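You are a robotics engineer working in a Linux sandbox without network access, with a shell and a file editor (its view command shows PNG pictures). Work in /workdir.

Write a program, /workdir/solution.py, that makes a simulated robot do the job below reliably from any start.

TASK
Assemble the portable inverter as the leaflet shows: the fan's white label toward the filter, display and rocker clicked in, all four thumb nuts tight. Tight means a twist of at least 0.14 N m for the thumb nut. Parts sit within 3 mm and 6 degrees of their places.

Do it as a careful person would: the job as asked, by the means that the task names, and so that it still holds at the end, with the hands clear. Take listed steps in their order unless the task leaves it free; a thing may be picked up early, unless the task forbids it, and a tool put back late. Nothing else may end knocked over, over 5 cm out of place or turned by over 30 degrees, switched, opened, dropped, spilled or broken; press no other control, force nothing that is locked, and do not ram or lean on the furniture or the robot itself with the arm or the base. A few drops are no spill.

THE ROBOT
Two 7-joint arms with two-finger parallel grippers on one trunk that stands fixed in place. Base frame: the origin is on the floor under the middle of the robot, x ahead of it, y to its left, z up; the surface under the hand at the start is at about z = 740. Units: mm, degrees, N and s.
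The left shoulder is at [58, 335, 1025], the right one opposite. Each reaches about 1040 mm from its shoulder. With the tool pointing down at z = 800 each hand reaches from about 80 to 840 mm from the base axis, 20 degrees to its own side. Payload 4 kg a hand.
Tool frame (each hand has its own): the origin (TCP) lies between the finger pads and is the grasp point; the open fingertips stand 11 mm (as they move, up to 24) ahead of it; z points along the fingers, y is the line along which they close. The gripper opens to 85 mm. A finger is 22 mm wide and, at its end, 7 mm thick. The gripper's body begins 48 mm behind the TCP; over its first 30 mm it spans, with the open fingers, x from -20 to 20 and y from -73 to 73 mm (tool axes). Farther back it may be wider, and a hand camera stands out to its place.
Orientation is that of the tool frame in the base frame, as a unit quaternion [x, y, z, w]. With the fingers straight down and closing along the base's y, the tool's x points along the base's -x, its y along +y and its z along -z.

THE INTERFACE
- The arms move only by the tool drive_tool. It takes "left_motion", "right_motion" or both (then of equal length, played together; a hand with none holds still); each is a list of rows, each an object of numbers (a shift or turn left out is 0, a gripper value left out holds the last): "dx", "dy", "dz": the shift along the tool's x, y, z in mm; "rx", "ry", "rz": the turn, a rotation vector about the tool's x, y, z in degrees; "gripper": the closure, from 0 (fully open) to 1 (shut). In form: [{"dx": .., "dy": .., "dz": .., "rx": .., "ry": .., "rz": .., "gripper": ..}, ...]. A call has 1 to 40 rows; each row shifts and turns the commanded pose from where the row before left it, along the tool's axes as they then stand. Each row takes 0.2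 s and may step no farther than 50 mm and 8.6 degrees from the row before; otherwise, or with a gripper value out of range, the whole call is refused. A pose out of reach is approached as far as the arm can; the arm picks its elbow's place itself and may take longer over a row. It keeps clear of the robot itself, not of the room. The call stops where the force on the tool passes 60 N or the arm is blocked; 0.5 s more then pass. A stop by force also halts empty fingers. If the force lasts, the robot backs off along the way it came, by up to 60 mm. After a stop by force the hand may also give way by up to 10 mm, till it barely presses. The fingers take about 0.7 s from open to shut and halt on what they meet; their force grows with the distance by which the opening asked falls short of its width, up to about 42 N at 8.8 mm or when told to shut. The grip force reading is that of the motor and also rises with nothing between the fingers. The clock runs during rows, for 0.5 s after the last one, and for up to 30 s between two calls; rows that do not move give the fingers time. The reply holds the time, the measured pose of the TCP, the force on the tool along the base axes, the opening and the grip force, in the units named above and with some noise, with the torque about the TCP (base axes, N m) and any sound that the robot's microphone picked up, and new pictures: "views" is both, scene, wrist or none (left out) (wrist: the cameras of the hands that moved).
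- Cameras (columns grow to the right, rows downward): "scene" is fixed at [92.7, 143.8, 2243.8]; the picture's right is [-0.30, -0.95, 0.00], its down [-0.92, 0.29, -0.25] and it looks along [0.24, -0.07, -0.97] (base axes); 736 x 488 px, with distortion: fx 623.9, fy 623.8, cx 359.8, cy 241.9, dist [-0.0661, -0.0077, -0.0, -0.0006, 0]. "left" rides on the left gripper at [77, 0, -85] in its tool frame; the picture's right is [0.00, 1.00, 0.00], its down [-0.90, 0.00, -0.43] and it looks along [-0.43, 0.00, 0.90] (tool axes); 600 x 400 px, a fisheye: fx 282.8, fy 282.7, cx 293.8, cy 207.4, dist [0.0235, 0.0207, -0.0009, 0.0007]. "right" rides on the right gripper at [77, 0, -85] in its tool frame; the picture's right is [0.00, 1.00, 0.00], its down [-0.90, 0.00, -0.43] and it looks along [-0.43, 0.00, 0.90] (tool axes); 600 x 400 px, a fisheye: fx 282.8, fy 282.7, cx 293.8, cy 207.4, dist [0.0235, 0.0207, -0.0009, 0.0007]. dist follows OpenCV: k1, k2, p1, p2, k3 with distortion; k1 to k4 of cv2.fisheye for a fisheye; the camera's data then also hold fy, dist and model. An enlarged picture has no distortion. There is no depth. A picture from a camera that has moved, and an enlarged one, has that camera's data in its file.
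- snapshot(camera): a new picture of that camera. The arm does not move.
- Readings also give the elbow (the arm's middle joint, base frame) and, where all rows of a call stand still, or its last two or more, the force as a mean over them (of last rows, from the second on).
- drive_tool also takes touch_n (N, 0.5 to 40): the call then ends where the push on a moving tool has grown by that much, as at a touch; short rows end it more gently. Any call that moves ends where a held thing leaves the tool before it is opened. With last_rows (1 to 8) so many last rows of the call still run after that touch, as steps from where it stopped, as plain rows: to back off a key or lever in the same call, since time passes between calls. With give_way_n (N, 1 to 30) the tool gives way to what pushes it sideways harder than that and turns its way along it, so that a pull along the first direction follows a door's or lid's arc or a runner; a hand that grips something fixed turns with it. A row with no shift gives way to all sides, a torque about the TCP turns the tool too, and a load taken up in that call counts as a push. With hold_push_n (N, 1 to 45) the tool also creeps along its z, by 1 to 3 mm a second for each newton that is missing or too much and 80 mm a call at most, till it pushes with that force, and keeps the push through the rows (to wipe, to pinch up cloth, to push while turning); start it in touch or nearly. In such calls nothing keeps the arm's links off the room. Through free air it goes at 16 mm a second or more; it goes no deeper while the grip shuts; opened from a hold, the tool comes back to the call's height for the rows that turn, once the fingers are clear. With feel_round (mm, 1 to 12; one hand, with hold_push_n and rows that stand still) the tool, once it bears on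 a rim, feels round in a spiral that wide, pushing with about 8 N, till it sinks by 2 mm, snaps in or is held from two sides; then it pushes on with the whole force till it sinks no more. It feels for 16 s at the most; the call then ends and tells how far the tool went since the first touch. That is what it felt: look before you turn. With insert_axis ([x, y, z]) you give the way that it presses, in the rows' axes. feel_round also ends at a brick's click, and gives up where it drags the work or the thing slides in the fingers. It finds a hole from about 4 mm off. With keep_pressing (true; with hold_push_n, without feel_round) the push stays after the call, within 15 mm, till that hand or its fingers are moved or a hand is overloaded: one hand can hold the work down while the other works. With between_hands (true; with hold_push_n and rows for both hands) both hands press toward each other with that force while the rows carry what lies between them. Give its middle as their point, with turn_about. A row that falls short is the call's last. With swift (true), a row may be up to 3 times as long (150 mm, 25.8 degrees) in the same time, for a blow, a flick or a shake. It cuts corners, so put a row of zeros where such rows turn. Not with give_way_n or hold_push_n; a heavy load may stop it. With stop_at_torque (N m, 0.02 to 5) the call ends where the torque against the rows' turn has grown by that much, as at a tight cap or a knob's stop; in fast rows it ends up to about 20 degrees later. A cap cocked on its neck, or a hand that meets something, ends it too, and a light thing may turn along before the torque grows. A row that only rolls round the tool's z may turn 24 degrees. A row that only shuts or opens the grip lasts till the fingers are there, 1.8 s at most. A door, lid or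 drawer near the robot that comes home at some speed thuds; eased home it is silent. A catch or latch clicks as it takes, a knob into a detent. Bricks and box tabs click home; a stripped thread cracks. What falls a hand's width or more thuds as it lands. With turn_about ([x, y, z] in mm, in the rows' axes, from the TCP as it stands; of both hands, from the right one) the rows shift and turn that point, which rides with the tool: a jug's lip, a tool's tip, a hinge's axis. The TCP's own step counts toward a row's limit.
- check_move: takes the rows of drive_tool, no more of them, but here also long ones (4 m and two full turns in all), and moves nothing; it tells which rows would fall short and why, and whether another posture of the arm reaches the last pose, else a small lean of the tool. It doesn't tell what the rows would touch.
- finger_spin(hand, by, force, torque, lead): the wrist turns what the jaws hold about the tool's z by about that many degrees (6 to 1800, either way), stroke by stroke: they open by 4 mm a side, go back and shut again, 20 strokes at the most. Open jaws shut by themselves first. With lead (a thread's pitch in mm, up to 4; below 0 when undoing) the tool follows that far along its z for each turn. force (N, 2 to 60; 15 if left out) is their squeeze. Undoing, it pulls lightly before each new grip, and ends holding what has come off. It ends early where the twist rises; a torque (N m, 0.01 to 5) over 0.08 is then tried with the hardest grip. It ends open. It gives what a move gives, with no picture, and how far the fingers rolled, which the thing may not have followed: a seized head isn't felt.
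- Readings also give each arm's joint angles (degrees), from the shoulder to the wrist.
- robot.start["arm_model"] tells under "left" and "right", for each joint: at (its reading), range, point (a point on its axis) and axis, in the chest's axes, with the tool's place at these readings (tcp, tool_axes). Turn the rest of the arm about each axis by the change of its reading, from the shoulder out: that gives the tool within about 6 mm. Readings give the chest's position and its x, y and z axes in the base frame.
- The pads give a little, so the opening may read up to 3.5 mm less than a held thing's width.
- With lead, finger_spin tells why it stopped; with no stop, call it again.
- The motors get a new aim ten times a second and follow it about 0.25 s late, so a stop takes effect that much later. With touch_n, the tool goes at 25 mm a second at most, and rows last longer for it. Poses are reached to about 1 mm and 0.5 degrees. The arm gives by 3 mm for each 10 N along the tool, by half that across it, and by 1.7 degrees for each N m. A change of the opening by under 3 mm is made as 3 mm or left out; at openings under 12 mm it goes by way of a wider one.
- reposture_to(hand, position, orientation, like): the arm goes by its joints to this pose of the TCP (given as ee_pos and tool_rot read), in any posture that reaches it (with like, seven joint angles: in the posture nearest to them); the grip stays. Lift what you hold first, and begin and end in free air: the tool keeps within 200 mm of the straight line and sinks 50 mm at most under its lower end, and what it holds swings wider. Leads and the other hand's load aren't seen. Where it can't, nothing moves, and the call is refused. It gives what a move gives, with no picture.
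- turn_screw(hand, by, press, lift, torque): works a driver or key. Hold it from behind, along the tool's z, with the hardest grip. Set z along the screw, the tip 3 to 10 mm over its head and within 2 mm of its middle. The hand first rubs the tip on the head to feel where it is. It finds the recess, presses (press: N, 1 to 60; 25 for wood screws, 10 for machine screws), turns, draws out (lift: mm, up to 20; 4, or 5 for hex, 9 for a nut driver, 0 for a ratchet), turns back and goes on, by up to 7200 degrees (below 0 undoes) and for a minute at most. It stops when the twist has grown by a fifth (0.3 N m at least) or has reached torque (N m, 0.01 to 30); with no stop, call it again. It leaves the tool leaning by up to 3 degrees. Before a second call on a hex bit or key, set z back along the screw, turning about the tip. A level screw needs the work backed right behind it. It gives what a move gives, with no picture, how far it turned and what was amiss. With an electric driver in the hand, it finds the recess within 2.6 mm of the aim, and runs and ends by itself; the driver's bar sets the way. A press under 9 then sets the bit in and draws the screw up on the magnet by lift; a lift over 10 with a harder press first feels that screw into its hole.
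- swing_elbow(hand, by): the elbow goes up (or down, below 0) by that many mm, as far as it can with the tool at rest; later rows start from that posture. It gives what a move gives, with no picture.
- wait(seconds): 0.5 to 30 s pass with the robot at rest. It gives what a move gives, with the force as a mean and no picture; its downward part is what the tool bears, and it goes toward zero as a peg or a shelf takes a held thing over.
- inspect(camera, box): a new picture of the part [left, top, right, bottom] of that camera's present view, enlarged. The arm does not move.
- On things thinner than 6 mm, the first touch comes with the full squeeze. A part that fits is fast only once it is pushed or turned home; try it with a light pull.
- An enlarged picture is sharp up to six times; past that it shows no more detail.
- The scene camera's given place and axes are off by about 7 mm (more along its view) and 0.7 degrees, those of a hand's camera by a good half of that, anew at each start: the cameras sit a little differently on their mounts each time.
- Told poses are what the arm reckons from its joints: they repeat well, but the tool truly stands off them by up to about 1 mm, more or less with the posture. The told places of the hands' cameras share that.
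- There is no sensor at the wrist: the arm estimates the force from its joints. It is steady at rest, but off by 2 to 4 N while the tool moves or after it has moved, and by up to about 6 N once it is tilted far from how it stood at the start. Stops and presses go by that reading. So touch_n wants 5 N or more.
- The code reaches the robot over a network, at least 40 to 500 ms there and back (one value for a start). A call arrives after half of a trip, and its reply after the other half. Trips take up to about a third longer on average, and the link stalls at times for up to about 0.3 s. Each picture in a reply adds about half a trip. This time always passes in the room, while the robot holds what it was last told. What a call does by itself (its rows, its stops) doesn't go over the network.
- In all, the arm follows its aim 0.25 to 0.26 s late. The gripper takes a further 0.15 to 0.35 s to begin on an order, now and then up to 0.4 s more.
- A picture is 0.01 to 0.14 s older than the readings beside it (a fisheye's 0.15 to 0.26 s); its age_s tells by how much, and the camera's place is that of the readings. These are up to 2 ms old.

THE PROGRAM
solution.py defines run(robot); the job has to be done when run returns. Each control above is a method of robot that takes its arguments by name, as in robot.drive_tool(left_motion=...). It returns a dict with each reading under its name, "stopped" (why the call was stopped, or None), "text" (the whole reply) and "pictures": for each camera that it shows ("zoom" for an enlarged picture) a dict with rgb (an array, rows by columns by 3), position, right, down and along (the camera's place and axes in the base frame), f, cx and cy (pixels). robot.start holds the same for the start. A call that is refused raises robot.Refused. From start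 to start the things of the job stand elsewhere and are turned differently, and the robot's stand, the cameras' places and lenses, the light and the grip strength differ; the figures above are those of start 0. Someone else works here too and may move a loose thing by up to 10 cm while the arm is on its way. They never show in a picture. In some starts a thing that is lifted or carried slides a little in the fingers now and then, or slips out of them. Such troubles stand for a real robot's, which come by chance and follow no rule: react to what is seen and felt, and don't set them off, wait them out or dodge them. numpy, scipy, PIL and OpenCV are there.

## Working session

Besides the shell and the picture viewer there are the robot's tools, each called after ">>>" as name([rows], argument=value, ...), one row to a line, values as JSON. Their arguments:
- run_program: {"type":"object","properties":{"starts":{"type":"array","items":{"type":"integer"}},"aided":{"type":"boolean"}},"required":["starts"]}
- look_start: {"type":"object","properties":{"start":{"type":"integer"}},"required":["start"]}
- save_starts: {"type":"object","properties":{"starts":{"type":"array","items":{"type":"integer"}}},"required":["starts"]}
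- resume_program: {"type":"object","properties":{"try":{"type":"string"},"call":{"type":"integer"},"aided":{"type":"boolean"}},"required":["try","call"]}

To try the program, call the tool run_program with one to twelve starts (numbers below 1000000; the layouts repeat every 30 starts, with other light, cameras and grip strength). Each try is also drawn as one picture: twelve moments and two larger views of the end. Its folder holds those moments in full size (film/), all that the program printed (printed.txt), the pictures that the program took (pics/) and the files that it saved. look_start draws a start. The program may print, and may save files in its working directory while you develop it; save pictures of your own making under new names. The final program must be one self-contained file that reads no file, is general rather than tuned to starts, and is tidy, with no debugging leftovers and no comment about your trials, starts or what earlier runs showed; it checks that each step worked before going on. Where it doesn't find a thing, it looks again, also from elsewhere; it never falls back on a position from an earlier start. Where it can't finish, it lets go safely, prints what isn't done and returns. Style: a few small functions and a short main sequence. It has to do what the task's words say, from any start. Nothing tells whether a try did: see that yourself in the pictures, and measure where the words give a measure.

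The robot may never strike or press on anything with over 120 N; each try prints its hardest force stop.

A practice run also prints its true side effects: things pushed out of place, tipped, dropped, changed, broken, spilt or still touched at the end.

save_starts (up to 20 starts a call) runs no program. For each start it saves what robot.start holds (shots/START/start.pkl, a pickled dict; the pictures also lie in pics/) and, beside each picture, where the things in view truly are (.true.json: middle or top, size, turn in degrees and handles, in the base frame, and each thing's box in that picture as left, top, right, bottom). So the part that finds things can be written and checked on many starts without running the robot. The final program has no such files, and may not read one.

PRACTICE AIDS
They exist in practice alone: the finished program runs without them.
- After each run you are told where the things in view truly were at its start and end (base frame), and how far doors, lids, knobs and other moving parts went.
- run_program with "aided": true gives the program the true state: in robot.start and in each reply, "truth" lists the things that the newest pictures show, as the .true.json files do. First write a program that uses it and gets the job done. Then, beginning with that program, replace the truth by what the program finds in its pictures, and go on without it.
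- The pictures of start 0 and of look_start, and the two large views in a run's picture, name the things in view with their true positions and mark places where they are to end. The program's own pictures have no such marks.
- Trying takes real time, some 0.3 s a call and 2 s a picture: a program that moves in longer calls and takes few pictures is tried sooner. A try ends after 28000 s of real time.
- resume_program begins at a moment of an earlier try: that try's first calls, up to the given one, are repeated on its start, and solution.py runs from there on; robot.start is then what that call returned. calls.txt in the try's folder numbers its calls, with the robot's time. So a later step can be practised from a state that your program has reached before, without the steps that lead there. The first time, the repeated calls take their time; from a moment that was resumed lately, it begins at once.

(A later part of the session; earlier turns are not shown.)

```bash
cd /workdir && cat src/g_plan.py src/h_steps.py
```

```text
# ---------------------------------------------------------------- choosing grips

PLAY = 9  # the fingers come and go this much wider than the thing
APPROACH = 28


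@dataclass(eq=False)
class Grip:
    pose: np.ndarray  # of the tool, in the thing's frame
    width: float
    cost: float


@dataclass
class Hold:
    """A grip by an arm on a thing at a pose."""
    arm: Arm
    grip: Grip
    pose: np.ndarray
    lean: np.ndarray
    cost: float


@functools.cache
def grips_of(shape):
    """All grips on the shape's pinches, from every side where the hand clears the shape."""
    grips = []
    for pinch, angle, side in itertools.product(shape.pinches, range(0, 360, 15), SIDES):
        closing = side * np.eye(3)[pinch.axis]
        along = turn(*closing * angle)[:3, (pinch.axis + 1) % 3]
        slant = math.radians(45 - abs(angle % 90 - 45))
        depth = (pinch.depth - 11 * math.sin(slant)) / math.cos(slant)
        pose = shift(*(pinch.point + along * (depth - tip_z(pinch.width))))
        pose[:3, :3] = np.stack([np.cross(closing, along), closing, along], 1)
        if gap(pose, open_hand(pinch.width), [(np.eye(4), shape)]) > 0.5:
            for same in (symmetry @ pose for symmetry in shape.symmetries):
                if not any(np.abs(same - grip.pose).max() < 0.01 for grip in grips):
                    grips.append(Grip(same, pinch.width, pinch.cost))
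    return grips


def open_hand(width):
    return hand_shape(min(85, round(width + PLAY)))


def crowding(bench, arm, tool, width, thing):
    """A cost for the neighbours of an open hand; inf where it doesn't fit."""
    hand, other = open_hand(width), bench.other(arm)
    if gap(tool, hand, [(np.eye(4), bench.table)]) < 0.3 or gap(tool, hand, [(other.parking, hand_shape(85))]) < 15:
        return math.inf
    obstacles = bench.pairs(thing) + bench.room
    clearance = gap(tool, hand, obstacles, 8)
    if clearance < 0.3 or gap(tool @ shift(z=-APPROACH), hand, obstacles, 1) < 0.3:
        return math.inf
    return (8 - clearance) / 2


def holds_at(bench, thing, poses, among=None, headroom=50, most_tilt=62, leans=(0,)):
    """For each arm and grip, the cheapest hold on the thing at any of these poses."""
    holds = {}
    for arm, grip in itertools.product(bench.arms, grips_of(thing.shape)) if among is None else among:
        options = []
        for pose, lean in itertools.product(poses, leans):
            tilt = arccos(-pose[2, :3] @ grip.pose[:3, 2])
            if tilt <= most_tilt:
                leaning = shift(z=18) @ turn(x=lean) @ shift(z=-18)
                tool = pose @ grip.pose @ leaning
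                strain = max(arm.strain(tool), arm.strain(shift(z=headroom) @ tool))
                options.append(Hold(arm, grip, pose, leaning, grip.cost / 2 + strain + (tilt / 15) ** 1.5 + abs(lean)))
        for hold in sorted((hold for hold in options if hold.cost < math.inf), key=lambda hold: hold.cost):
            hold.cost += crowding(bench, arm, hold.pose @ grip.pose @ hold.lean, grip.width, thing)
            if hold.cost < math.inf:
                holds[arm, grip] = hold
                break
    return holds


def best_carry(takes, gives):
    """The cheapest (cost, take, give) with one arm and grip, or None."""
    def carry(take, give):
        first, last = (take.arm.posture(hold.pose @ hold.grip.pose @ hold.lean) for hold in (take, give))
        travel = np.abs(last - first).max() / 120 + np.abs(first - take.arm.joints).max() / 300
        return take.cost + give.cost + travel, take, give

    return min((carry(takes[key], gives[key]) for key in takes if key in gives), key=lambda way: way[0], default=None)


def cheapest(holds, count):
    """The best few holds of each arm."""
    ranked = sorted(holds, key=lambda key: holds[key].cost)
    return {key: holds[key] for side in ("right", "left") for key in [key for key in ranked if key[0].side == side][:count]}


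def free_spots(bench, thing, rest):
    """Poses for the thing on the open table, the roomy ones between the arms first."""
    open_table = (bench.bare | footprint([(thing.pose, thing.shape)], 6)) & ~footprint(bench.pairs(thing))
    room = ndimage.distance_transform_edt(open_table) * CELL
    merit = 4 * np.minimum(room, 70) - np.linalg.norm(GRID - (430, 0), axis=2)
    for _ in range(8):
        place = GRID[np.unravel_index(merit.argmax(), merit.shape)]
        merit[np.linalg.norm(GRID - place, axis=2) < 60] = -np.inf
        poses = [thing.shape.lying(rest, *place, yaw) for yaw in range(0, 360 // len(thing.shape.symmetries), 30)]
        yield [pose for pose in poses if open_table[footprint([(pose, thing.shape)], 9)].all()]


def best_relay(bench, thing, takes, gives):
    """A carry to a spot on the table from where another carry reaches the goal, or None."""
    takes, gives = cheapest(takes, 16), cheapest(gives, 8)
    for poses in free_spots(bench, thing, thing.shape.rests[0]):
        relays = []
        for pose in poses:
            second = best_carry(holds_at(bench, thing, [pose], gives), gives)
            first = second and best_carry(takes, holds_at(bench, thing, [pose], takes))
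            if first:
                relays.append((first[0] + second[0], *first[1:]))
        if relays:
            return min(relays, key=lambda way: way[0])
    return None


def meeting_pose(bench, thing, take, give):
    """The (cost, pose) of the thing in the air at which both arms reach their grips best."""
    def cost(pose):
        tools = [(hold.arm, pose @ hold.grip.pose) for hold in (take, give)]
        wrists_apart = sum(arm.sign * apply(tool, (0, 0, -WRIST_TO_TCP))[1] for arm, tool in tools)
        if wrists_apart < 260:
            return math.inf
        return sum(arm.strain(tool) + arm.strain(tool @ shift(z=-90)) + 3 * (1 + tool[2, 2]) ** 2 for arm, tool in tools)

    turns = Rotation.random(500, 0).as_rotvec(degrees=True)
    poses = [shift(x, 0, 1010) @ turn(*spin) @ shift(*-thing.shape.middle) for x in (430, 520) for spin in turns]
    return min(((cost(pose), pose) for pose in poses), key=lambda meeting: meeting[0])


def best_handover(bench, thing, takes, gives):
    """The cheapest (take, give, meeting pose) with two different arms, or None."""
    def clearance(take, give):
        return gap(take.grip.pose, open_hand(take.grip.width), [(give.grip.pose, open_hand(give.grip.width))], 12)

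    pairs = [(take.cost + give.cost - clearance(take, give) / 3, take, give) for take in takes.values()
             for give in cheapest(gives, 8).values() if take.arm is not give.arm and clearance(take, give) > 4]
    for _, take, give in sorted(pairs, key=lambda pair: pair[0])[:12]:
        cost, pose = meeting_pose(bench, thing, take, give)
        if cost < 12:
            return take, give, pose
    return None


# ---------------------------------------------------------------- handling things

def close_on(arm, thing, grip):
    arm.open_to(grip.width - 10)
    if not grip.width - 4 < arm.opening < grip.width + 2:
        raise Trouble(f"the fingers did not close on the {thing.name}")
    arm.load, arm.grip, arm.hold = thing, grip, inverse(grip.pose)


def let_go(arm):
    """Opens a little and backs off."""
    arm.load = None
    arm.open_to(arm.grip.width + PLAY)
    arm.move_to(arm.aim @ shift(z=-APPROACH), 10)


def reach_for(bench, thing, hold, spans):
    """Closes in on a thing that the hand is facing, looking at it on the way, and grips it."""
    arm, tool = hold.arm, hold.grip.pose @ hold.lean
    bench.refit(thing, [arm.view(thing.centre, thing.shape.radius + 25)], spans(8))
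    arm.open_to(hold.grip.width + PLAY)
    arm.move_to(thing.pose @ tool @ shift(z=-APPROACH), 18)
    bench.refit(thing, [arm.view(thing.centre, thing.shape.radius + 12)], spans(3))
    arm.move_to(thing.pose @ tool @ shift(z=3 - APPROACH))
    arm.feel_to(thing.pose @ tool, 4)
    if apart(arm.pose, thing.pose @ tool)[0] > 1.5:
        raise Trouble(f"something is in the way of the {thing.name}")
    close_on(arm, thing, hold.grip)


def pick_up(bench, thing, take):
    arm = take.arm
    bench.park(bench.other(arm))
    bench.travel(arm, thing.pose @ take.grip.pose @ take.lean @ shift(z=-APPROACH))
    reach_for(bench, thing, take, lambda mm: bench.spans(thing, thing.pose, mm))
    bench.bare |= footprint([(thing.pose, thing.shape)], 9) & ndimage.binary_fill_holes(bench.bare)
    arm.move_to(shift(z=35) @ arm.aim, 7)


def measure_load(bench, arm, views, mm):
    """Finds how the thing sits in the fingers now."""
    bench.refit(arm.load, views, free(mm, 2.5 * mm))
    arm.hold = inverse(arm.pose) @ arm.load.pose


def put_down(bench, arm, pose):
    thing = arm.load
    bench.travel(arm, pose @ inverse(arm.hold))
    measure_load(bench, arm, [arm.view(thing.centre, thing.shape.radius + 15)], 5)
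    arm.move_to(shift(z=25) @ pose @ inverse(arm.hold), 15)
    arm.feel_to(shift(z=-0.5) @ pose @ inverse(arm.hold))
    if thing.pose[2, 3] > pose[2, 3] + 3:
        raise Trouble(f"something lies where the {thing.name} was to go")
    let_go(arm)
    thing.pose = pose


def hand_over(bench, giver, give, meeting):
    thing, taker = giver.load, give.arm
    bench.travel(giver, meeting @ inverse(giver.hold))
    measure_load(bench, giver, [giver.view(thing.centre, thing.shape.radius + 15)], 5)
    bench.travel(taker, thing.pose @ give.grip.pose @ shift(z=-90))
    reach_for(bench, thing, give, lambda mm: (mm, mm, mm, 0, 0, 0))
    let_go(giver)
    giver.move_to(giver.aim @ shift(z=-60))
    bench.park(giver)


def fetch(bench, thing, goals, **limits):
    """Gets the thing into a hand that can bring it to one of the goals; returns that hold."""
    for _ in range(3):
        if thing.pose is None:
            raise Trouble(f"the {thing.name} is not in sight")
        gives = holds_at(bench, thing, goals, **limits)
        takes = holds_at(bench, thing, [thing.pose]) or holds_at(bench, thing, [thing.pose], leans=(5, -5, 10, -10))
        if not takes or not gives:
            raise Trouble(f"no hand gets at the {thing.name} and its place")
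        if carry := best_carry(takes, gives):
            pick_up(bench, thing, carry[1])
            return carry[2]
        if carry := best_relay(bench, thing, takes, gives):
            pick_up(bench, thing, carry[1])
            put_down(bench, carry[2].arm, carry[2].pose)
            continue
        handover = best_handover(bench, thing, takes, gives)
        spots = (holds_at(bench, thing, poses) for poses in free_spots(bench, thing, thing.shape.rests[0]))
        detour = handover or next(filter(None, (best_handover(bench, thing, takes, holds) for holds in spots)), None)
        if not detour:
            break
        take, give, meeting = detour
        pick_up(bench, thing, take)
        hand_over(bench, take.arm, give, meeting)
        if handover:
            return give
        put_down(bench, give.arm, give.pose)
    raise Trouble(f"the {thing.name} can't be taken the right way round")


# ---------------------------------------------------------------- the job

@dataclass
class Seat:
    name: str
    pose: np.ndarray  # in the chassis
    entry: float  # how far above its seat the part first meets something
    short: float = 0.0  # how far above its seat the part is let go


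COVER_TOP = 84.0
SEATS = [Seat("rail", shift(-8.03, 39.15, FLOOR_Z), 14),
         Seat("rail", shift(-8.03, -39.15, FLOOR_Z) @ turn(z=180), 14),
         Seat("fan", shift(96.33, 0, FLOOR_Z), 14),
         Seat("filter", shift(112.4, 0, FLOOR_Z), 14, 8),
         Seat("board", shift(-8.03, 0, 11), 13),
         Seat("outlet", shift(-STUD_X, 0, FLOOR_Z), 77),
         Seat("louvre", shift(STUD_X, 0, FLOOR_Z), 77),
         Seat("cover", shift(0, 0, COVER_TOP - 77.44), 77),
         Seat("display", shift(-80.25, 0, COVER_TOP - 11.1), 12),
         Seat("rocker", shift(80.2, 0, COVER_TOP - 11.1), 12),
         *(Seat("nut", shift(a * STUD_X, b * STUD_Y, COVER_TOP), 9, 4) for a, b in ((1, 1), (-1, -1), (1, -1), (-1, 1)))]


def side_view(bench, arm, point, radius):
    """The parked hand's view, matched to where the working hand sees the chassis; [] if unclear."""
    view, chassis = bench.other(arm).view(point, radius), bench.chassis
    view.block(*arm.bodies()[0])
    found = fit([view], chassis.shape, chassis.pose, flat(6, 1), bench.pairs(chassis))
    view.pose = chassis.pose @ inverse(found.pose) @ view.pose
    return [view] if found.support > 0.4 else []


def line_up(bench, arm, seat, place):
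    """Brings the held part to just over its place in the chassis, by sight."""
    thing, chassis = arm.load, bench.chassis
    if seat.name == "cover":  # it hides the chassis from straight above
        bench.travel(arm, shift(*-170 * np.sign(chassis.pose[0, 1]) * chassis.pose[:2, 1]) @ chassis.pose @ place @ inverse(arm.hold))
    else:
        bench.travel(arm, chassis.pose @ place @ inverse(arm.hold))
    bench.refit(chassis, [arm.view(chassis.centre, 150)], flat(10, 4))
    for height in (95 - place[2, 3] + 12, seat.entry + 4, seat.entry + 4, seat.entry + 4):
        view = arm.view(thing.centre, thing.shape.radius + 30)
        low = thing.pose[2, 3] < TABLE_Z + place[2, 3] + seat.entry + 8
        if low and seat.name != "cover" and visible_marks(view, chassis.shape, chassis.pose, bench.pairs(chassis)).sum() > 60:
            bench.refit(chassis, [view], flat(1.5, 0))
        measure_load(bench, arm, [view, *side_view(bench, arm, (thing.centre + chassis.centre) / 2, 130)], 2 if low else 5)
        goal = shift(z=height) @ chassis.pose @ place
        off = np.abs(apply(goal, thing.shape.corners) - apply(thing.pose, thing.shape.corners)).max()
        arm.move_to(goal @ inverse(arm.hold), 12)
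        if not low:
            arm.feel_to(shift(z=seat.entry + 4) @ chassis.pose @ place @ inverse(arm.hold), 5)
        if off < 1:
            return


def lower(bench, arm, seat, place):
    """Lowers the held part into its place; tells how far above its seat it stopped."""
    goal = bench.chassis.pose @ place
    if not arm.feel_to(shift(z=seat.entry - 6) @ goal @ inverse(arm.hold), 1.5):
        if seat.entry < 20 or not arm.feel_to(shift(z=12) @ goal @ inverse(arm.hold), 4):
            arm.feel_to(shift(z=seat.short or -1) @ goal @ inverse(arm.hold), 1.5)
    return arm.load.pose[2, 3] - goal[2, 3]


def seat_error(bench, arm, thing, place):
    """Looks at a part that was let go; tells how far its corners are off sideways and upward."""
    views = [arm.view(thing.centre, thing.shape.radius + 20), *side_view(bench, arm, thing.centre, 110)]
    bench.refit(thing, views, (2, 2, 8, 4, 4, 4))
    off = apply(thing.pose, thing.shape.corners) - apply(bench.chassis.pose @ place, thing.shape.corners)
    return np.linalg.norm(off.mean(0)[:2]), off[:, 2].max()


def mount(bench, seat):
    chassis = bench.chassis
    goal = chassis.pose @ seat.pose
    thing = min(bench.named(seat.name), key=lambda it: math.inf if it.pose is None else apart(it.pose, goal)[0])
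    goals = [shift(z=seat.short) @ goal @ symmetry for symmetry in thing.shape.symmetries]
    give = fetch(bench, thing, goals, headroom=max(seat.entry, 95 - seat.pose[2, 3]) + 15, most_tilt=1 if seat.name == "nut" else 62)
    arm, place = give.arm, inverse(chassis.pose) @ shift(z=-seat.short) @ give.pose
    line_up(bench, arm, seat, place)
    height = lower(bench, arm, seat, place)
    print("HEIGHT", seat.name, height)
    if seat.name in ("display", "rocker"):
        arm.feel_to(shift(z=-12 - height) @ arm.aim, 1, 35)
    if seat.name == "nut":
        arm.load = None
        for _ in range(3):
            reply = arm.call("finger_spin", hand=arm.side, by=1800, lead=0.8, torque=0.2)
            if "twist" in reply["text"].split("time_s")[0] and "tight" in reply["text"]:
                break
    let_go(arm)
    arm.open_to(60)
    print("ERROR", seat.name, seat_error(bench, arm, thing, place))
    bench.build_in(thing, seat.pose)


def run(robot):
    bench = Bench(robot)
    bench.survey()
    for seat in SEATS:
        mount(bench, seat)
    for arm in bench.arms:
        bench.park(arm)
```

```bash
cd /workdir && cat dev/hook.py dev/lib.py dev/restore.py dev/ed.py dev/ov.py build.sh
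```

```text
# ======================= DEV HOOKS
import sys, os, time, pickle, traceback, re
np.set_printoptions(precision=2, suppress=True, linewidth=200)
def V6(T): return np.r_[T[:3,3], rotation_of(T)]
class Dev: n=0; t=0; bench=None; k=0; truth={}
class Spy:
    def __init__(s, robot): s.r=robot; s.start=robot.start; s.Refused=robot.Refused
    def __getattr__(s, name):
        def call(**k):
            r=getattr(s.r,name)(**k); Dev.n+=1; Dev.t=r.get('time_s',Dev.t)
            h=k.get('hand') or ('left' if 'left_motion' in k else 'right' if 'right_motion' in k else None)
            extra=' | '.join(l for l in r['text'].split('\n') if l and not re.match(r'(time_s|left_|right_|chest|\w+ joints allow)',l))
            if h:
                rows=k.get(h+'_motion'); o={a:b for a,b in k.items() if not a.endswith('motion') and a not in('hand','position','orientation','like')}
                print(f"  #{Dev.n} t={Dev.t} {name[:6]} {h[0]} {len(rows) if rows else ''} {o or ''} p={r[h+'_ee_pos']} F={r[h+'_contact_force']} op={r[h+'_opening']}/{r[h+'_grasp_force']}", np.round(r[h+'_joint angles']).astype(int) if name[0]=='r' else '', 'STOP '+r['stopped'] if r['stopped'] else '', extra[:300])
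            elif name=='wait' and 'sound' in r['text']: print('  wait',extra[:200])
            return r
        return call
def overlay(view,items,g=0.7,others=()):
    im=np.ascontiguousarray((255*(view.image[...,::-1]/255)**g).astype('u1'))
    for k,(pose,shape) in enumerate(items):
        P,W=marks_from(view,shape,pose); s=visible_marks(view,shape,pose,others)
        a=view.project(P[s]); t=unit(view.project(P[s]+0.1*W[s])-a)
        for u,v in zip(a,t): cv2.line(im,tuple(((u-2.5*v)*16).astype(int)),tuple(((u+2.5*v)*16).astype(int)),[(0,0,255),(0,255,0),(255,0,255),(0,255,255)][k%4],1,cv2.LINE_AA,4)
    return np.ascontiguousarray(im[::-1,::-1])
def wrap(owner,name):
    def deco(f):
        if owner is None: old=globals()[name]; globals()[name]=lambda *a,**k:f(old,*a,**k)
        else: old=getattr(owner,name); setattr(owner,name,lambda *a,**k:f(old,*a,**k))
    return deco
@wrap(Arm,'inspect')
def _(old,arm,*a,**k):
    v=old(arm,*a,**k); v.n=Dev.n
    with open('views.pkl','ab') as f: pickle.dump(dict(n=Dev.n,side=arm.side,pose=v.pose,f=v.focal,c=v.centre,tint=v.table_tint,tool=arm.pose,opening=arm.opening,err=arm.mount_error,box=a[0]),f)
    return v
@wrap(None,'fit')
def _(old,views,shape,pose,spans,others=()):
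    f=old(views,shape,pose,spans,others); who=sys._getframe(2).f_code.co_name
    if who not in('recognise','mount_error'):
        name=next((t.name for t in Dev.bench.things if t.shape is shape),'?'); m=shift(*shape.middle)
        print(f"  FIT {who} {name} v{[v.n for v in views]} s={f.support:.2f} c={likeness(views,shape,f.pose,others):.2f} n={[int(visible_marks(v,shape,f.pose,others).sum()) for v in views]} d={V6(inverse(pose@m)@f.pose@m)}")
        for v in views: cv2.imwrite(f'ov/{v.n:03d}_{name}.jpg',overlay(v,[(f.pose,shape)],others=others))
        with open('fits.pkl','ab') as o: pickle.dump(dict(name=name,views=[(v.n,v.pose,np.packbits(v.open>0)) for v in views],pose=pose,spans=spans,found=f.pose,others=[(p,s.boxes) for p,s in others]),o)
    return f
@wrap(Bench,'check')
def _(old,b,thing,views,pose,*a):
    f=old(b,thing,views,pose,*a); print(f"   check {thing.name} {apply(f.pose,thing.shape.middle).round()} {f.support:.2f}"); return f
@wrap(None,'mount_error')
def _(old,*a):
    try: e=old(*a); print('MOUNT',V6(e)); return e
    finally: print('MOUNTINFO',getattr(mount_error,'info',None))
@wrap(Bench,'__init__')
def _(old,b,robot): old(b,robot); Dev.bench=b
@wrap(Bench,'map_room')
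def _(old,b,survey):
    old(b,survey)
    print('SURVEY',Dev.n,'wall',b.wall_y,[(t.name,None if t.pose is None else t.centre.round().astype(int).tolist()) for t in b.things])
    for v in survey.views: cv2.imwrite(f'ov/{v.n:03d}_survey.jpg',overlay(v,b.pairs()))
def state(b):
    return dict(things=[(t.name,t.pose) for t in b.things],bare=b.bare,wall=b.wall_y,room=b.room[0][1].boxes,arms=[dict(mount_error=a.mount_error,table_tint=a.table_tint,parking=a.parking,aim=a.aim,mount=a.mount,joints=a.joints,lens={k:a.lens[k] for k in('f','cx','cy')}) for a in b.arms])
@wrap(None,'mount')
def _(old,b,seat):
    i=[s is seat for s in SEATS].index(True)
    print(f'== STEP {i} {seat.name} call={Dev.n} t={Dev.t} real={time.time()-Dev.t0:.0f} cpu={time.process_time():.0f}')
    pickle.dump(state(b),open(f'state_{Dev.n}.pkl','wb')); return old(b,seat)
@wrap(None,'pick_up')
def _(old,b,thing,take):
    T=thing.pose@take.grip.pose@take.lean
    print(f'TAKE {thing.name} {take.arm.side} w={take.grip.width} tilt={arccos(-T[2,2]):.0f} cost={take.cost:.1f}'); return old(b,thing,take)
@wrap(None,'run')
def _(old,robot):
    out=sys.stdout; sys.stdout=open('log.txt','w',buffering=1); os.makedirs('ov',exist_ok=True); Dev.t0=time.time(); cv2.setNumThreads(1)
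    try: old(Spy(robot))
    except Exception: traceback.print_exc(file=sys.stdout); print(traceback.format_exc()[-250:],file=out)
    print(f'== END call={Dev.n} t={Dev.t} real={time.time()-Dev.t0:.0f} cpu={time.process_time():.0f}')
import sys,glob,pickle,time,os,json
sys.path.insert(0,'/workdir/dev')
exec(compile(''.join(open(f).read() for f in sorted(glob.glob('/workdir/src/*.py'))),'/workdir/solution.py','exec'))
from mont import mont
from reach import truth
np.set_printoptions(precision=2,suppress=True,linewidth=200)
def P6(x): return shift(*x[:3])@turn(*x[3:])
def V6(T): return np.r_[T[:3,3],rotation_of(T)]
def overlay(view,items,g=0.7,others=()):
    im=np.ascontiguousarray((255*(view.image[...,::-1]/255)**g).astype('u1'))
    for k,(pose,shape) in enumerate(items):
        P,W=marks_from(view,shape,pose); s=visible_marks(view,shape,pose,others)
        a=view.project(P[s]); t=unit(view.project(P[s]+0.1*W[s])-a)
        for u,v in zip(a,t): cv2.line(im,tuple(((u-2.5*v)*16).astype(int)),tuple(((u+2.5*v)*16).astype(int)),[(0,0,255),(0,255,0),(255,0,255),(0,255,255)][k%4],1,cv2.LINE_AA,4)
    return np.ascontiguousarray(im[::-1,::-1])
NAMES={'inverter chassis':'chassis','board rail':'rail','tested circuit board':'board','case fan':'fan','air filter':'filter','louvred end plate':'louvre','outlet end plate':'outlet','inverter cover':'cover','thumb nut':'nut','display module':'display','power rocker':'rocker','plate stand':'stand'}
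from shots import start as shot_start
def unpickle(f):
    f=open(f,'rb'); out=[]
    while True:
        try: out.append(pickle.load(f))
        except EOFError: return out
def rundir(r): return glob.glob(f'/workdir/runs/{r}')[0]
def load_views(r,want=None):
    d=rundir(r); M=unpickle(d+'/views.pkl'); F=sorted(glob.glob(d+'/pics/*zoom.png'),key=lambda f:int(os.path.basename(f).split('_')[0])); V={}
    tint={m['side']:m['tint'] for m in M if m['tint'] is not None}; err={m['side']:m['err'] for m in M}
    st=glob.glob(d+'/state_*.pkl')
    if st:
        for h,a in zip(('right','left'),pickle.load(open(st[0],'rb'))['arms']): tint[h]=a['table_tint']; err[h]=a['mount_error']
    for m,f in zip(M,F):
        if want and not want(m): continue
        v=View(dict(rgb=cv2.imread(f)[...,::-1],f=m['f'],cx=m['c'][0],cy=m['c'][1]),m['pose']@inverse(m['err'])@err[m['side']],tint.get(m['side']))
        if m['box'] not in PAD_BOXES: v.block(m['tool'],finger_shape(round(m['opening'])))
        v.m=m; V[m['n']]=v
    return V
def states(r): return sorted(int(f.split('_')[-1][:-4]) for f in glob.glob(rundir(r)+'/state_*.pkl'))
class FakeRobot: start=shot_start(0)
def load_bench(r,n=None):
    S=pickle.load(open(f'{rundir(r)}/state_{n or states(r)[0]}.pkl','rb')); b=Bench(FakeRobot); restore(b,S); return b
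exec(open('/workdir/dev/restore.py').read())
def restore(b,S):
    keep=[]
    for name,pose in S['things']:
        t=next(t for t in b.things if t.name==name and t not in keep); t.pose=pose; keep.append(t)
    gone=[t for t in b.things if t not in keep]
    for seat in SEATS[:len(gone)]:
        t=next(t for t in gone if t.name==seat.name and t in b.things); b.build_in(t,seat.pose)
    room=Shape()
    for box in S['room']: room.solid(*box.T)
    b.bare,b.wall_y,b.room=S['bare'],S['wall'],[(np.eye(4),room)]
    for a,d in zip(b.arms,S['arms']): a.__dict__.update(d); a.pose=a.aim
    return len(gone)
def sub(f,*pairs):
    import glob
    f=f if '/' in f else glob.glob('/workdir/src/'+f+'*')[0]; s=open(f).read()
    for a,b in zip(pairs[::2],pairs[1::2]):
        assert a in s,(f,a); s=s.replace(a,b)
    open(f,'w').write(s)
def cut(f,a,b,new):
    import glob
    f=f if '/' in f else glob.glob('/workdir/src/'+f+'*')[0]; s=open(f).read()
    i=s.index(a); j=s.index(b,i+1) if b else len(s); open(f,'w').write(s[:i]+new+s[j:])
import sys,glob,cv2,os
sys.path.insert(0,'/workdir/dev')
from mont import mont
run=glob.glob(f'/workdir/runs/{sys.argv[1]}')[0]; ims=[]
for a in sys.argv[2:]:
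    for f in sorted(glob.glob(f'{run}/ov/{a}*.jpg')) or sorted(glob.glob(f'{run}/pics/{a}*.png')) or sorted(glob.glob(f'{run}/{a}')):
        im=cv2.imread(f); cv2.putText(im,os.path.basename(f)[:-4],(5,25),0,0.9,(0,255,255),2); ims.append(im)
s=int(os.environ.get('S',420)); mont(ims,min(len(ims),4 if len(ims)!=6 else 3),size=(s,s*ims[0].shape[0]//ims[0].shape[1]))
#!/bin/sh
# ./build.sh dev|final
cd /workdir
if [ "$1" = final ]; then cat src/*.py | grep -v '#DEV' > solution.py; else cat src/*.py dev/hook.py $2 > solution.py; fi
python -m py_compile solution.py && wc -l solution.py
```

>>> run_program(starts=[100,104,109,114], aided=true)

```text
start 100: the program ran to its end; ended at 762 s after 416 calls; force stops 0; side effects: none; picture: runs/009_start100/film.png
truly, at the start (base frame, mm): inverter chassis middle [573.0, -15.0, 786.0], turned -100.0 degrees; board rail middle [423.0, 15.0, 749.0], turned -96.0 degrees; board rail middle [357.0, -4.0, 749.0], turned 98.0 degrees; tested circuit board middle [429.0, 273.0, 764.0], turned -160.0 degrees; case fan middle [477.0, -216.0, 770.0], turned -73.0 degrees; air filter middle [588.0, -251.0, 777.0], turned -91.0 degrees; louvred end plate middle [495.0, -398.0, 750.0], turned 175.0 degrees; outlet end plate middle [589.0, -200.0, 785.0], turned -91.0 degrees; inverter cover middle [590.0, 308.0, 795.0], turned -92.0 degrees; thumb nut middle [414.0, -180.0, 746.0], turned 113.0 degrees; thumb nut middle [502.0, -276.0, 746.0], turned -81.0 degrees; thumb nut middle [341.0, -197.0, 746.0], turned 91.0 degrees; thumb nut middle [401.0, -247.0, 746.0], turned -83.0 degrees; display module middle [403.0, -459.0, 749.0], turned 130.0 degrees; power rocker middle [344.0, -310.0, 751.0],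 turned -21.0 degrees; plate stand middle [588.0, -251.0, 758.0], turned -91.0 degrees
truly, at the end (base frame, mm): inverter chassis middle [573.0, -15.0, 786.0], turned -100.0 degrees; board rail middle [613.0, -15.0, 755.0], turned -101.0 degrees; board rail middle [536.0, 0.0, 755.0], turned 79.0 degrees; tested circuit board middle [575.0, -8.0, 778.0], turned 169.0 degrees; case fan middle [555.0, -110.0, 776.0], turned -96.0 degrees; air filter middle [553.0, -124.0, 790.0], turned -100.0 degrees; louvred end plate middle [550.0, -141.0, 784.0], turned -100.0 degrees; outlet end plate middle [594.0, 99.0, 784.0], turned -100.0 degrees; inverter cover middle [574.0, -15.0, 801.0], turned -100.0 degrees; thumb nut middle [414.0, -180.0, 746.0], turned 113.0 degrees; thumb nut middle [502.0, -276.0, 746.0], turned -81.0 degrees; thumb nut middle [341.0, -197.0, 746.0], turned 91.0 degrees; thumb nut middle [401.0, -247.0, 746.0], turned -83.0 degrees; display module middle [588.0, 64.0, 824.0], turned 80.0 degrees; power rocker middle [344.0, -310.0, 751.0], turned -21.0 degrees; inverter leaflet middle [822.0, 53.0, 873.0], turned -75.0 degrees
.aim @ shift(z=-APPROACH), 10)
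    ~~~~~~~~~~~^^^^^^^^^^^^^^^^^^^^^^^^^^^^^^^^^^
  File "solution.py", line 901, in move_to
    raise Trouble(f"the {self.side} arm was stopped: {stopped}")
<run_path>.Trouble: the right arm was stopped: it fell short

start 104: the program ran to its end; ended at 299 s after 183 calls; force stops 0; side effects: none; picture: runs/009_start104/film.png
truly, at the start (base frame, mm): inverter chassis middle [565.0, 143.0, 786.0], turned -87.0 degrees; board rail middle [449.0, 127.0, 749.0], turned 99.0 degrees; board rail middle [344.0, 141.0, 749.0], turned -79.0 degrees; tested circuit board middle [396.0, 412.0, 764.0], turned -178.0 degrees; case fan middle [385.0, -69.0, 770.0], turned -103.0 degrees; air filter middle [575.0, -129.0, 777.0], turned -75.0 degrees; louvred end plate middle [347.0, -213.0, 750.0], turned 144.0 degrees; outlet end plate middle [562.0, -79.0, 785.0], turned -75.0 degrees; inverter cover middle [648.0, 507.0, 795.0], turned -44.0 degrees; thumb nut middle [435.0, -192.0, 746.0], turned -120.0 degrees; thumb nut middle [423.0, -6.0, 746.0], turned -144.0 degrees; thumb nut middle [435.0, -127.0, 746.0], turned 45.0 degrees; thumb nut middle [346.0, -336.0, 746.0], turned 119.0 degrees; display module middle [520.0, -400.0, 749.0], turned -176.0 degrees; power rocker middle [572.0, -298.0, 751.0], turned -156.0 degrees; plate stand middle [575.0, -129.0, 758.0], turned -75.0 degrees
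truly, at the end (base frame, mm): inverter chassis middle [565.0, 143.0, 786.0], turned -87.0 degrees; board rail middle [603.0, 153.0, 755.0], turned -87.0 degrees; board rail middle [525.0, 148.0, 755.0], turned 93.0 degrees; tested circuit board middle [396.0, 412.0, 764.0], turned -178.0 degrees; case fan middle [571.0, 47.0, 776.0], turned 71.0 degrees; air filter middle [575.0, -129.0, 777.0], turned -75.0 degrees; louvred end plate middle [347.0, -213.0, 750.0], turned 144.0 degrees; outlet end plate middle [562.0, -79.0, 785.0], turned -75.0 degrees; inverter cover middle [648.0, 507.0, 795.0], turned -44.0 degrees; thumb nut middle [435.0, -192.0, 746.0], turned -120.0 degrees; thumb nut middle [423.0, -6.0, 746.0], turned -144.0 degrees; thumb nut middle [435.0, -127.0, 746.0], turned 45.0 degrees; thumb nut middle [346.0, -336.0, 746.0], turned 119.0 degrees; display module middle [520.0, -400.0, 749.0], turned -176.0 degrees; power rocker middle [572.0, -298.0, 751.0], turned -156.0 degrees; plate stand middle [575.0, -129.0, 758.0], turned -75.0 degrees
olution.py", line 901, in move_to
    raise Trouble(f"the {self.side} arm was stopped: {stopped}")
<run_path>.Trouble: the right arm was stopped: stopped in row 2 (right hand): the held thing left the tool; the commanded pose is now the measured one

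start 109: the program ran to its end; ended at 280 s after 166 calls; force stops 0; side effects: none; picture: runs/009_start109/film.png
truly, at the start (base frame, mm): inverter chassis middle [628.0, -53.0, 786.0], turned -97.0 degrees; board rail middle [515.0, -34.0, 749.0], turned -93.0 degrees; board rail middle [434.0, -3.0, 749.0], turned 84.0 degrees; tested circuit board middle [532.0, 290.0, 764.0], turned -63.0 degrees; case fan middle [448.0, -240.0, 770.0], turned -83.0 degrees; air filter middle [683.0, -308.0, 777.0], turned -90.0 degrees; louvred end plate middle [575.0, -539.0, 750.0], turned 25.0 degrees; outlet end plate middle [683.0, -257.0, 785.0], turned -90.0 degrees; inverter cover middle [708.0, 286.0, 795.0], turned -94.0 degrees; thumb nut middle [843.0, -383.0, 746.0], turned 148.0 degrees; thumb nut middle [738.0, -154.0, 746.0], turned -44.0 degrees; thumb nut middle [772.0, -199.0, 746.0], turned -159.0 degrees; thumb nut middle [504.0, -441.0, 746.0], turned -13.0 degrees; display module middle [463.0, -300.0, 749.0], turned 145.0 degrees; power rocker middle [474.0, -176.0, 751.0], turned -168.0 degrees; plate stand middle [683.0, -308.0, 758.0], turned -90.0 degrees
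truly, at the end (base frame, mm): inverter chassis middle [628.0, -53.0, 786.0], turned -97.0 degrees; board rail middle [668.0, -49.0, 755.0], turned -97.0 degrees; board rail middle [591.0, -40.0, 755.0], turned 82.0 degrees; tested circuit board middle [532.0, 290.0, 764.0], turned -63.0 degrees; case fan middle [616.0, -148.0, 776.0], turned 61.0 degrees; air filter middle [683.0, -308.0, 777.0], turned -90.0 degrees; louvred end plate middle [575.0, -539.0, 750.0], turned 25.0 degrees; outlet end plate middle [683.0, -257.0, 785.0], turned -90.0 degrees; inverter cover middle [708.0, 286.0, 795.0], turned -94.0 degrees; thumb nut middle [843.0, -383.0, 746.0], turned 148.0 degrees; thumb nut middle [738.0, -154.0, 746.0], turned -44.0 degrees; thumb nut middle [772.0, -199.0, 746.0], turned -159.0 degrees; thumb nut middle [504.0, -441.0, 746.0], turned -13.0 degrees; display module middle [463.0, -300.0, 749.0], turned 145.0 degrees; power rocker middle [474.0, -176.0, 751.0], turned -168.0 degrees; plate stand middle [683.0, -308.0, 758.0], turned -90.0 degrees
olution.py", line 901, in move_to
    raise Trouble(f"the {self.side} arm was stopped: {stopped}")
<run_path>.Trouble: the right arm was stopped: stopped in row 3 (right hand): the held thing left the tool; the commanded pose is now the measured one

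start 114: the program ran to its end; ended at 431 s after 313 calls; force stops 0; side effects: iv fan plate is still touched; picture: runs/009_start114/film.png
truly, at the start (base frame, mm): inverter chassis middle [517.0, 99.0, 786.0], turned -91.0 degrees; board rail middle [422.0, 115.0, 749.0], turned -93.0 degrees; board rail middle [363.0, 63.0, 749.0], turned 93.0 degrees; tested circuit board middle [421.0, 385.0, 764.0], turned 12.0 degrees; case fan middle [416.0, -176.0, 770.0], turned -112.0 degrees; air filter middle [583.0, -208.0, 777.0], turned -90.0 degrees; louvred end plate middle [642.0, -42.0, 750.0], turned -22.0 degrees; outlet end plate middle [583.0, -157.0, 785.0], turned -90.0 degrees; inverter cover middle [589.0, 412.0, 795.0], turned 103.0 degrees; thumb nut middle [495.0, -232.0, 746.0], turned 50.0 degrees; thumb nut middle [488.0, -167.0, 746.0], turned 86.0 degrees; thumb nut middle [492.0, -424.0, 746.0], turned 104.0 degrees; thumb nut middle [654.0, -321.0, 746.0], turned 177.0 degrees; display module middle [408.0, -100.0, 749.0], turned 97.0 degrees; power rocker middle [361.0, -257.0, 751.0], turned -43.0 degrees; plate stand middle [583.0, -208.0, 758.0], turned -90.0 degrees
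truly, at the end (base frame, mm): inverter chassis middle [517.0, 99.0, 786.0], turned -91.0 degrees; board rail middle [556.0, 106.0, 755.0], turned -91.0 degrees; board rail middle [478.0, 108.0, 755.0], turned 89.0 degrees; tested circuit board middle [517.0, 108.0, 778.0], turned 179.0 degrees; case fan middle [515.0, 2.0, 776.0], turned -13.0 degrees; air filter middle [515.0, -13.0, 786.0], turned -91.0 degrees; louvred end plate middle [588.0, -76.0, 891.0], turned 83.0 degrees; outlet end plate middle [518.0, 215.0, 784.0], turned -91.0 degrees; inverter cover middle [589.0, 412.0, 795.0], turned 103.0 degrees; thumb nut middle [495.0, -232.0, 746.0], turned 50.0 degrees; thumb nut middle [488.0, -167.0, 746.0], turned 86.0 degrees; thumb nut middle [492.0, -424.0, 746.0], turned 104.0 degrees; thumb nut middle [654.0, -321.0, 746.0], turned 177.0 degrees; display module middle [408.0, -100.0, 749.0], turned 97.0 degrees; power rocker middle [361.0, -257.0, 751.0], turned -43.0 degrees; plate stand middle [583.0, -208.0, 758.0], turned -90.0 degrees
  ^^^^^^^^^^^^^^^^^^^^^^^^^^^^^^^^^^^^^^^^^^^^^^^^^^^^^^^^^^^^^^^^^^^
  File "solution.py", line 842, in call
    raise Trouble(f"the robot refused: {refusal}") from refusal
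<run_path>.Trouble: the robot refused: it found no way there; nothing moved
```

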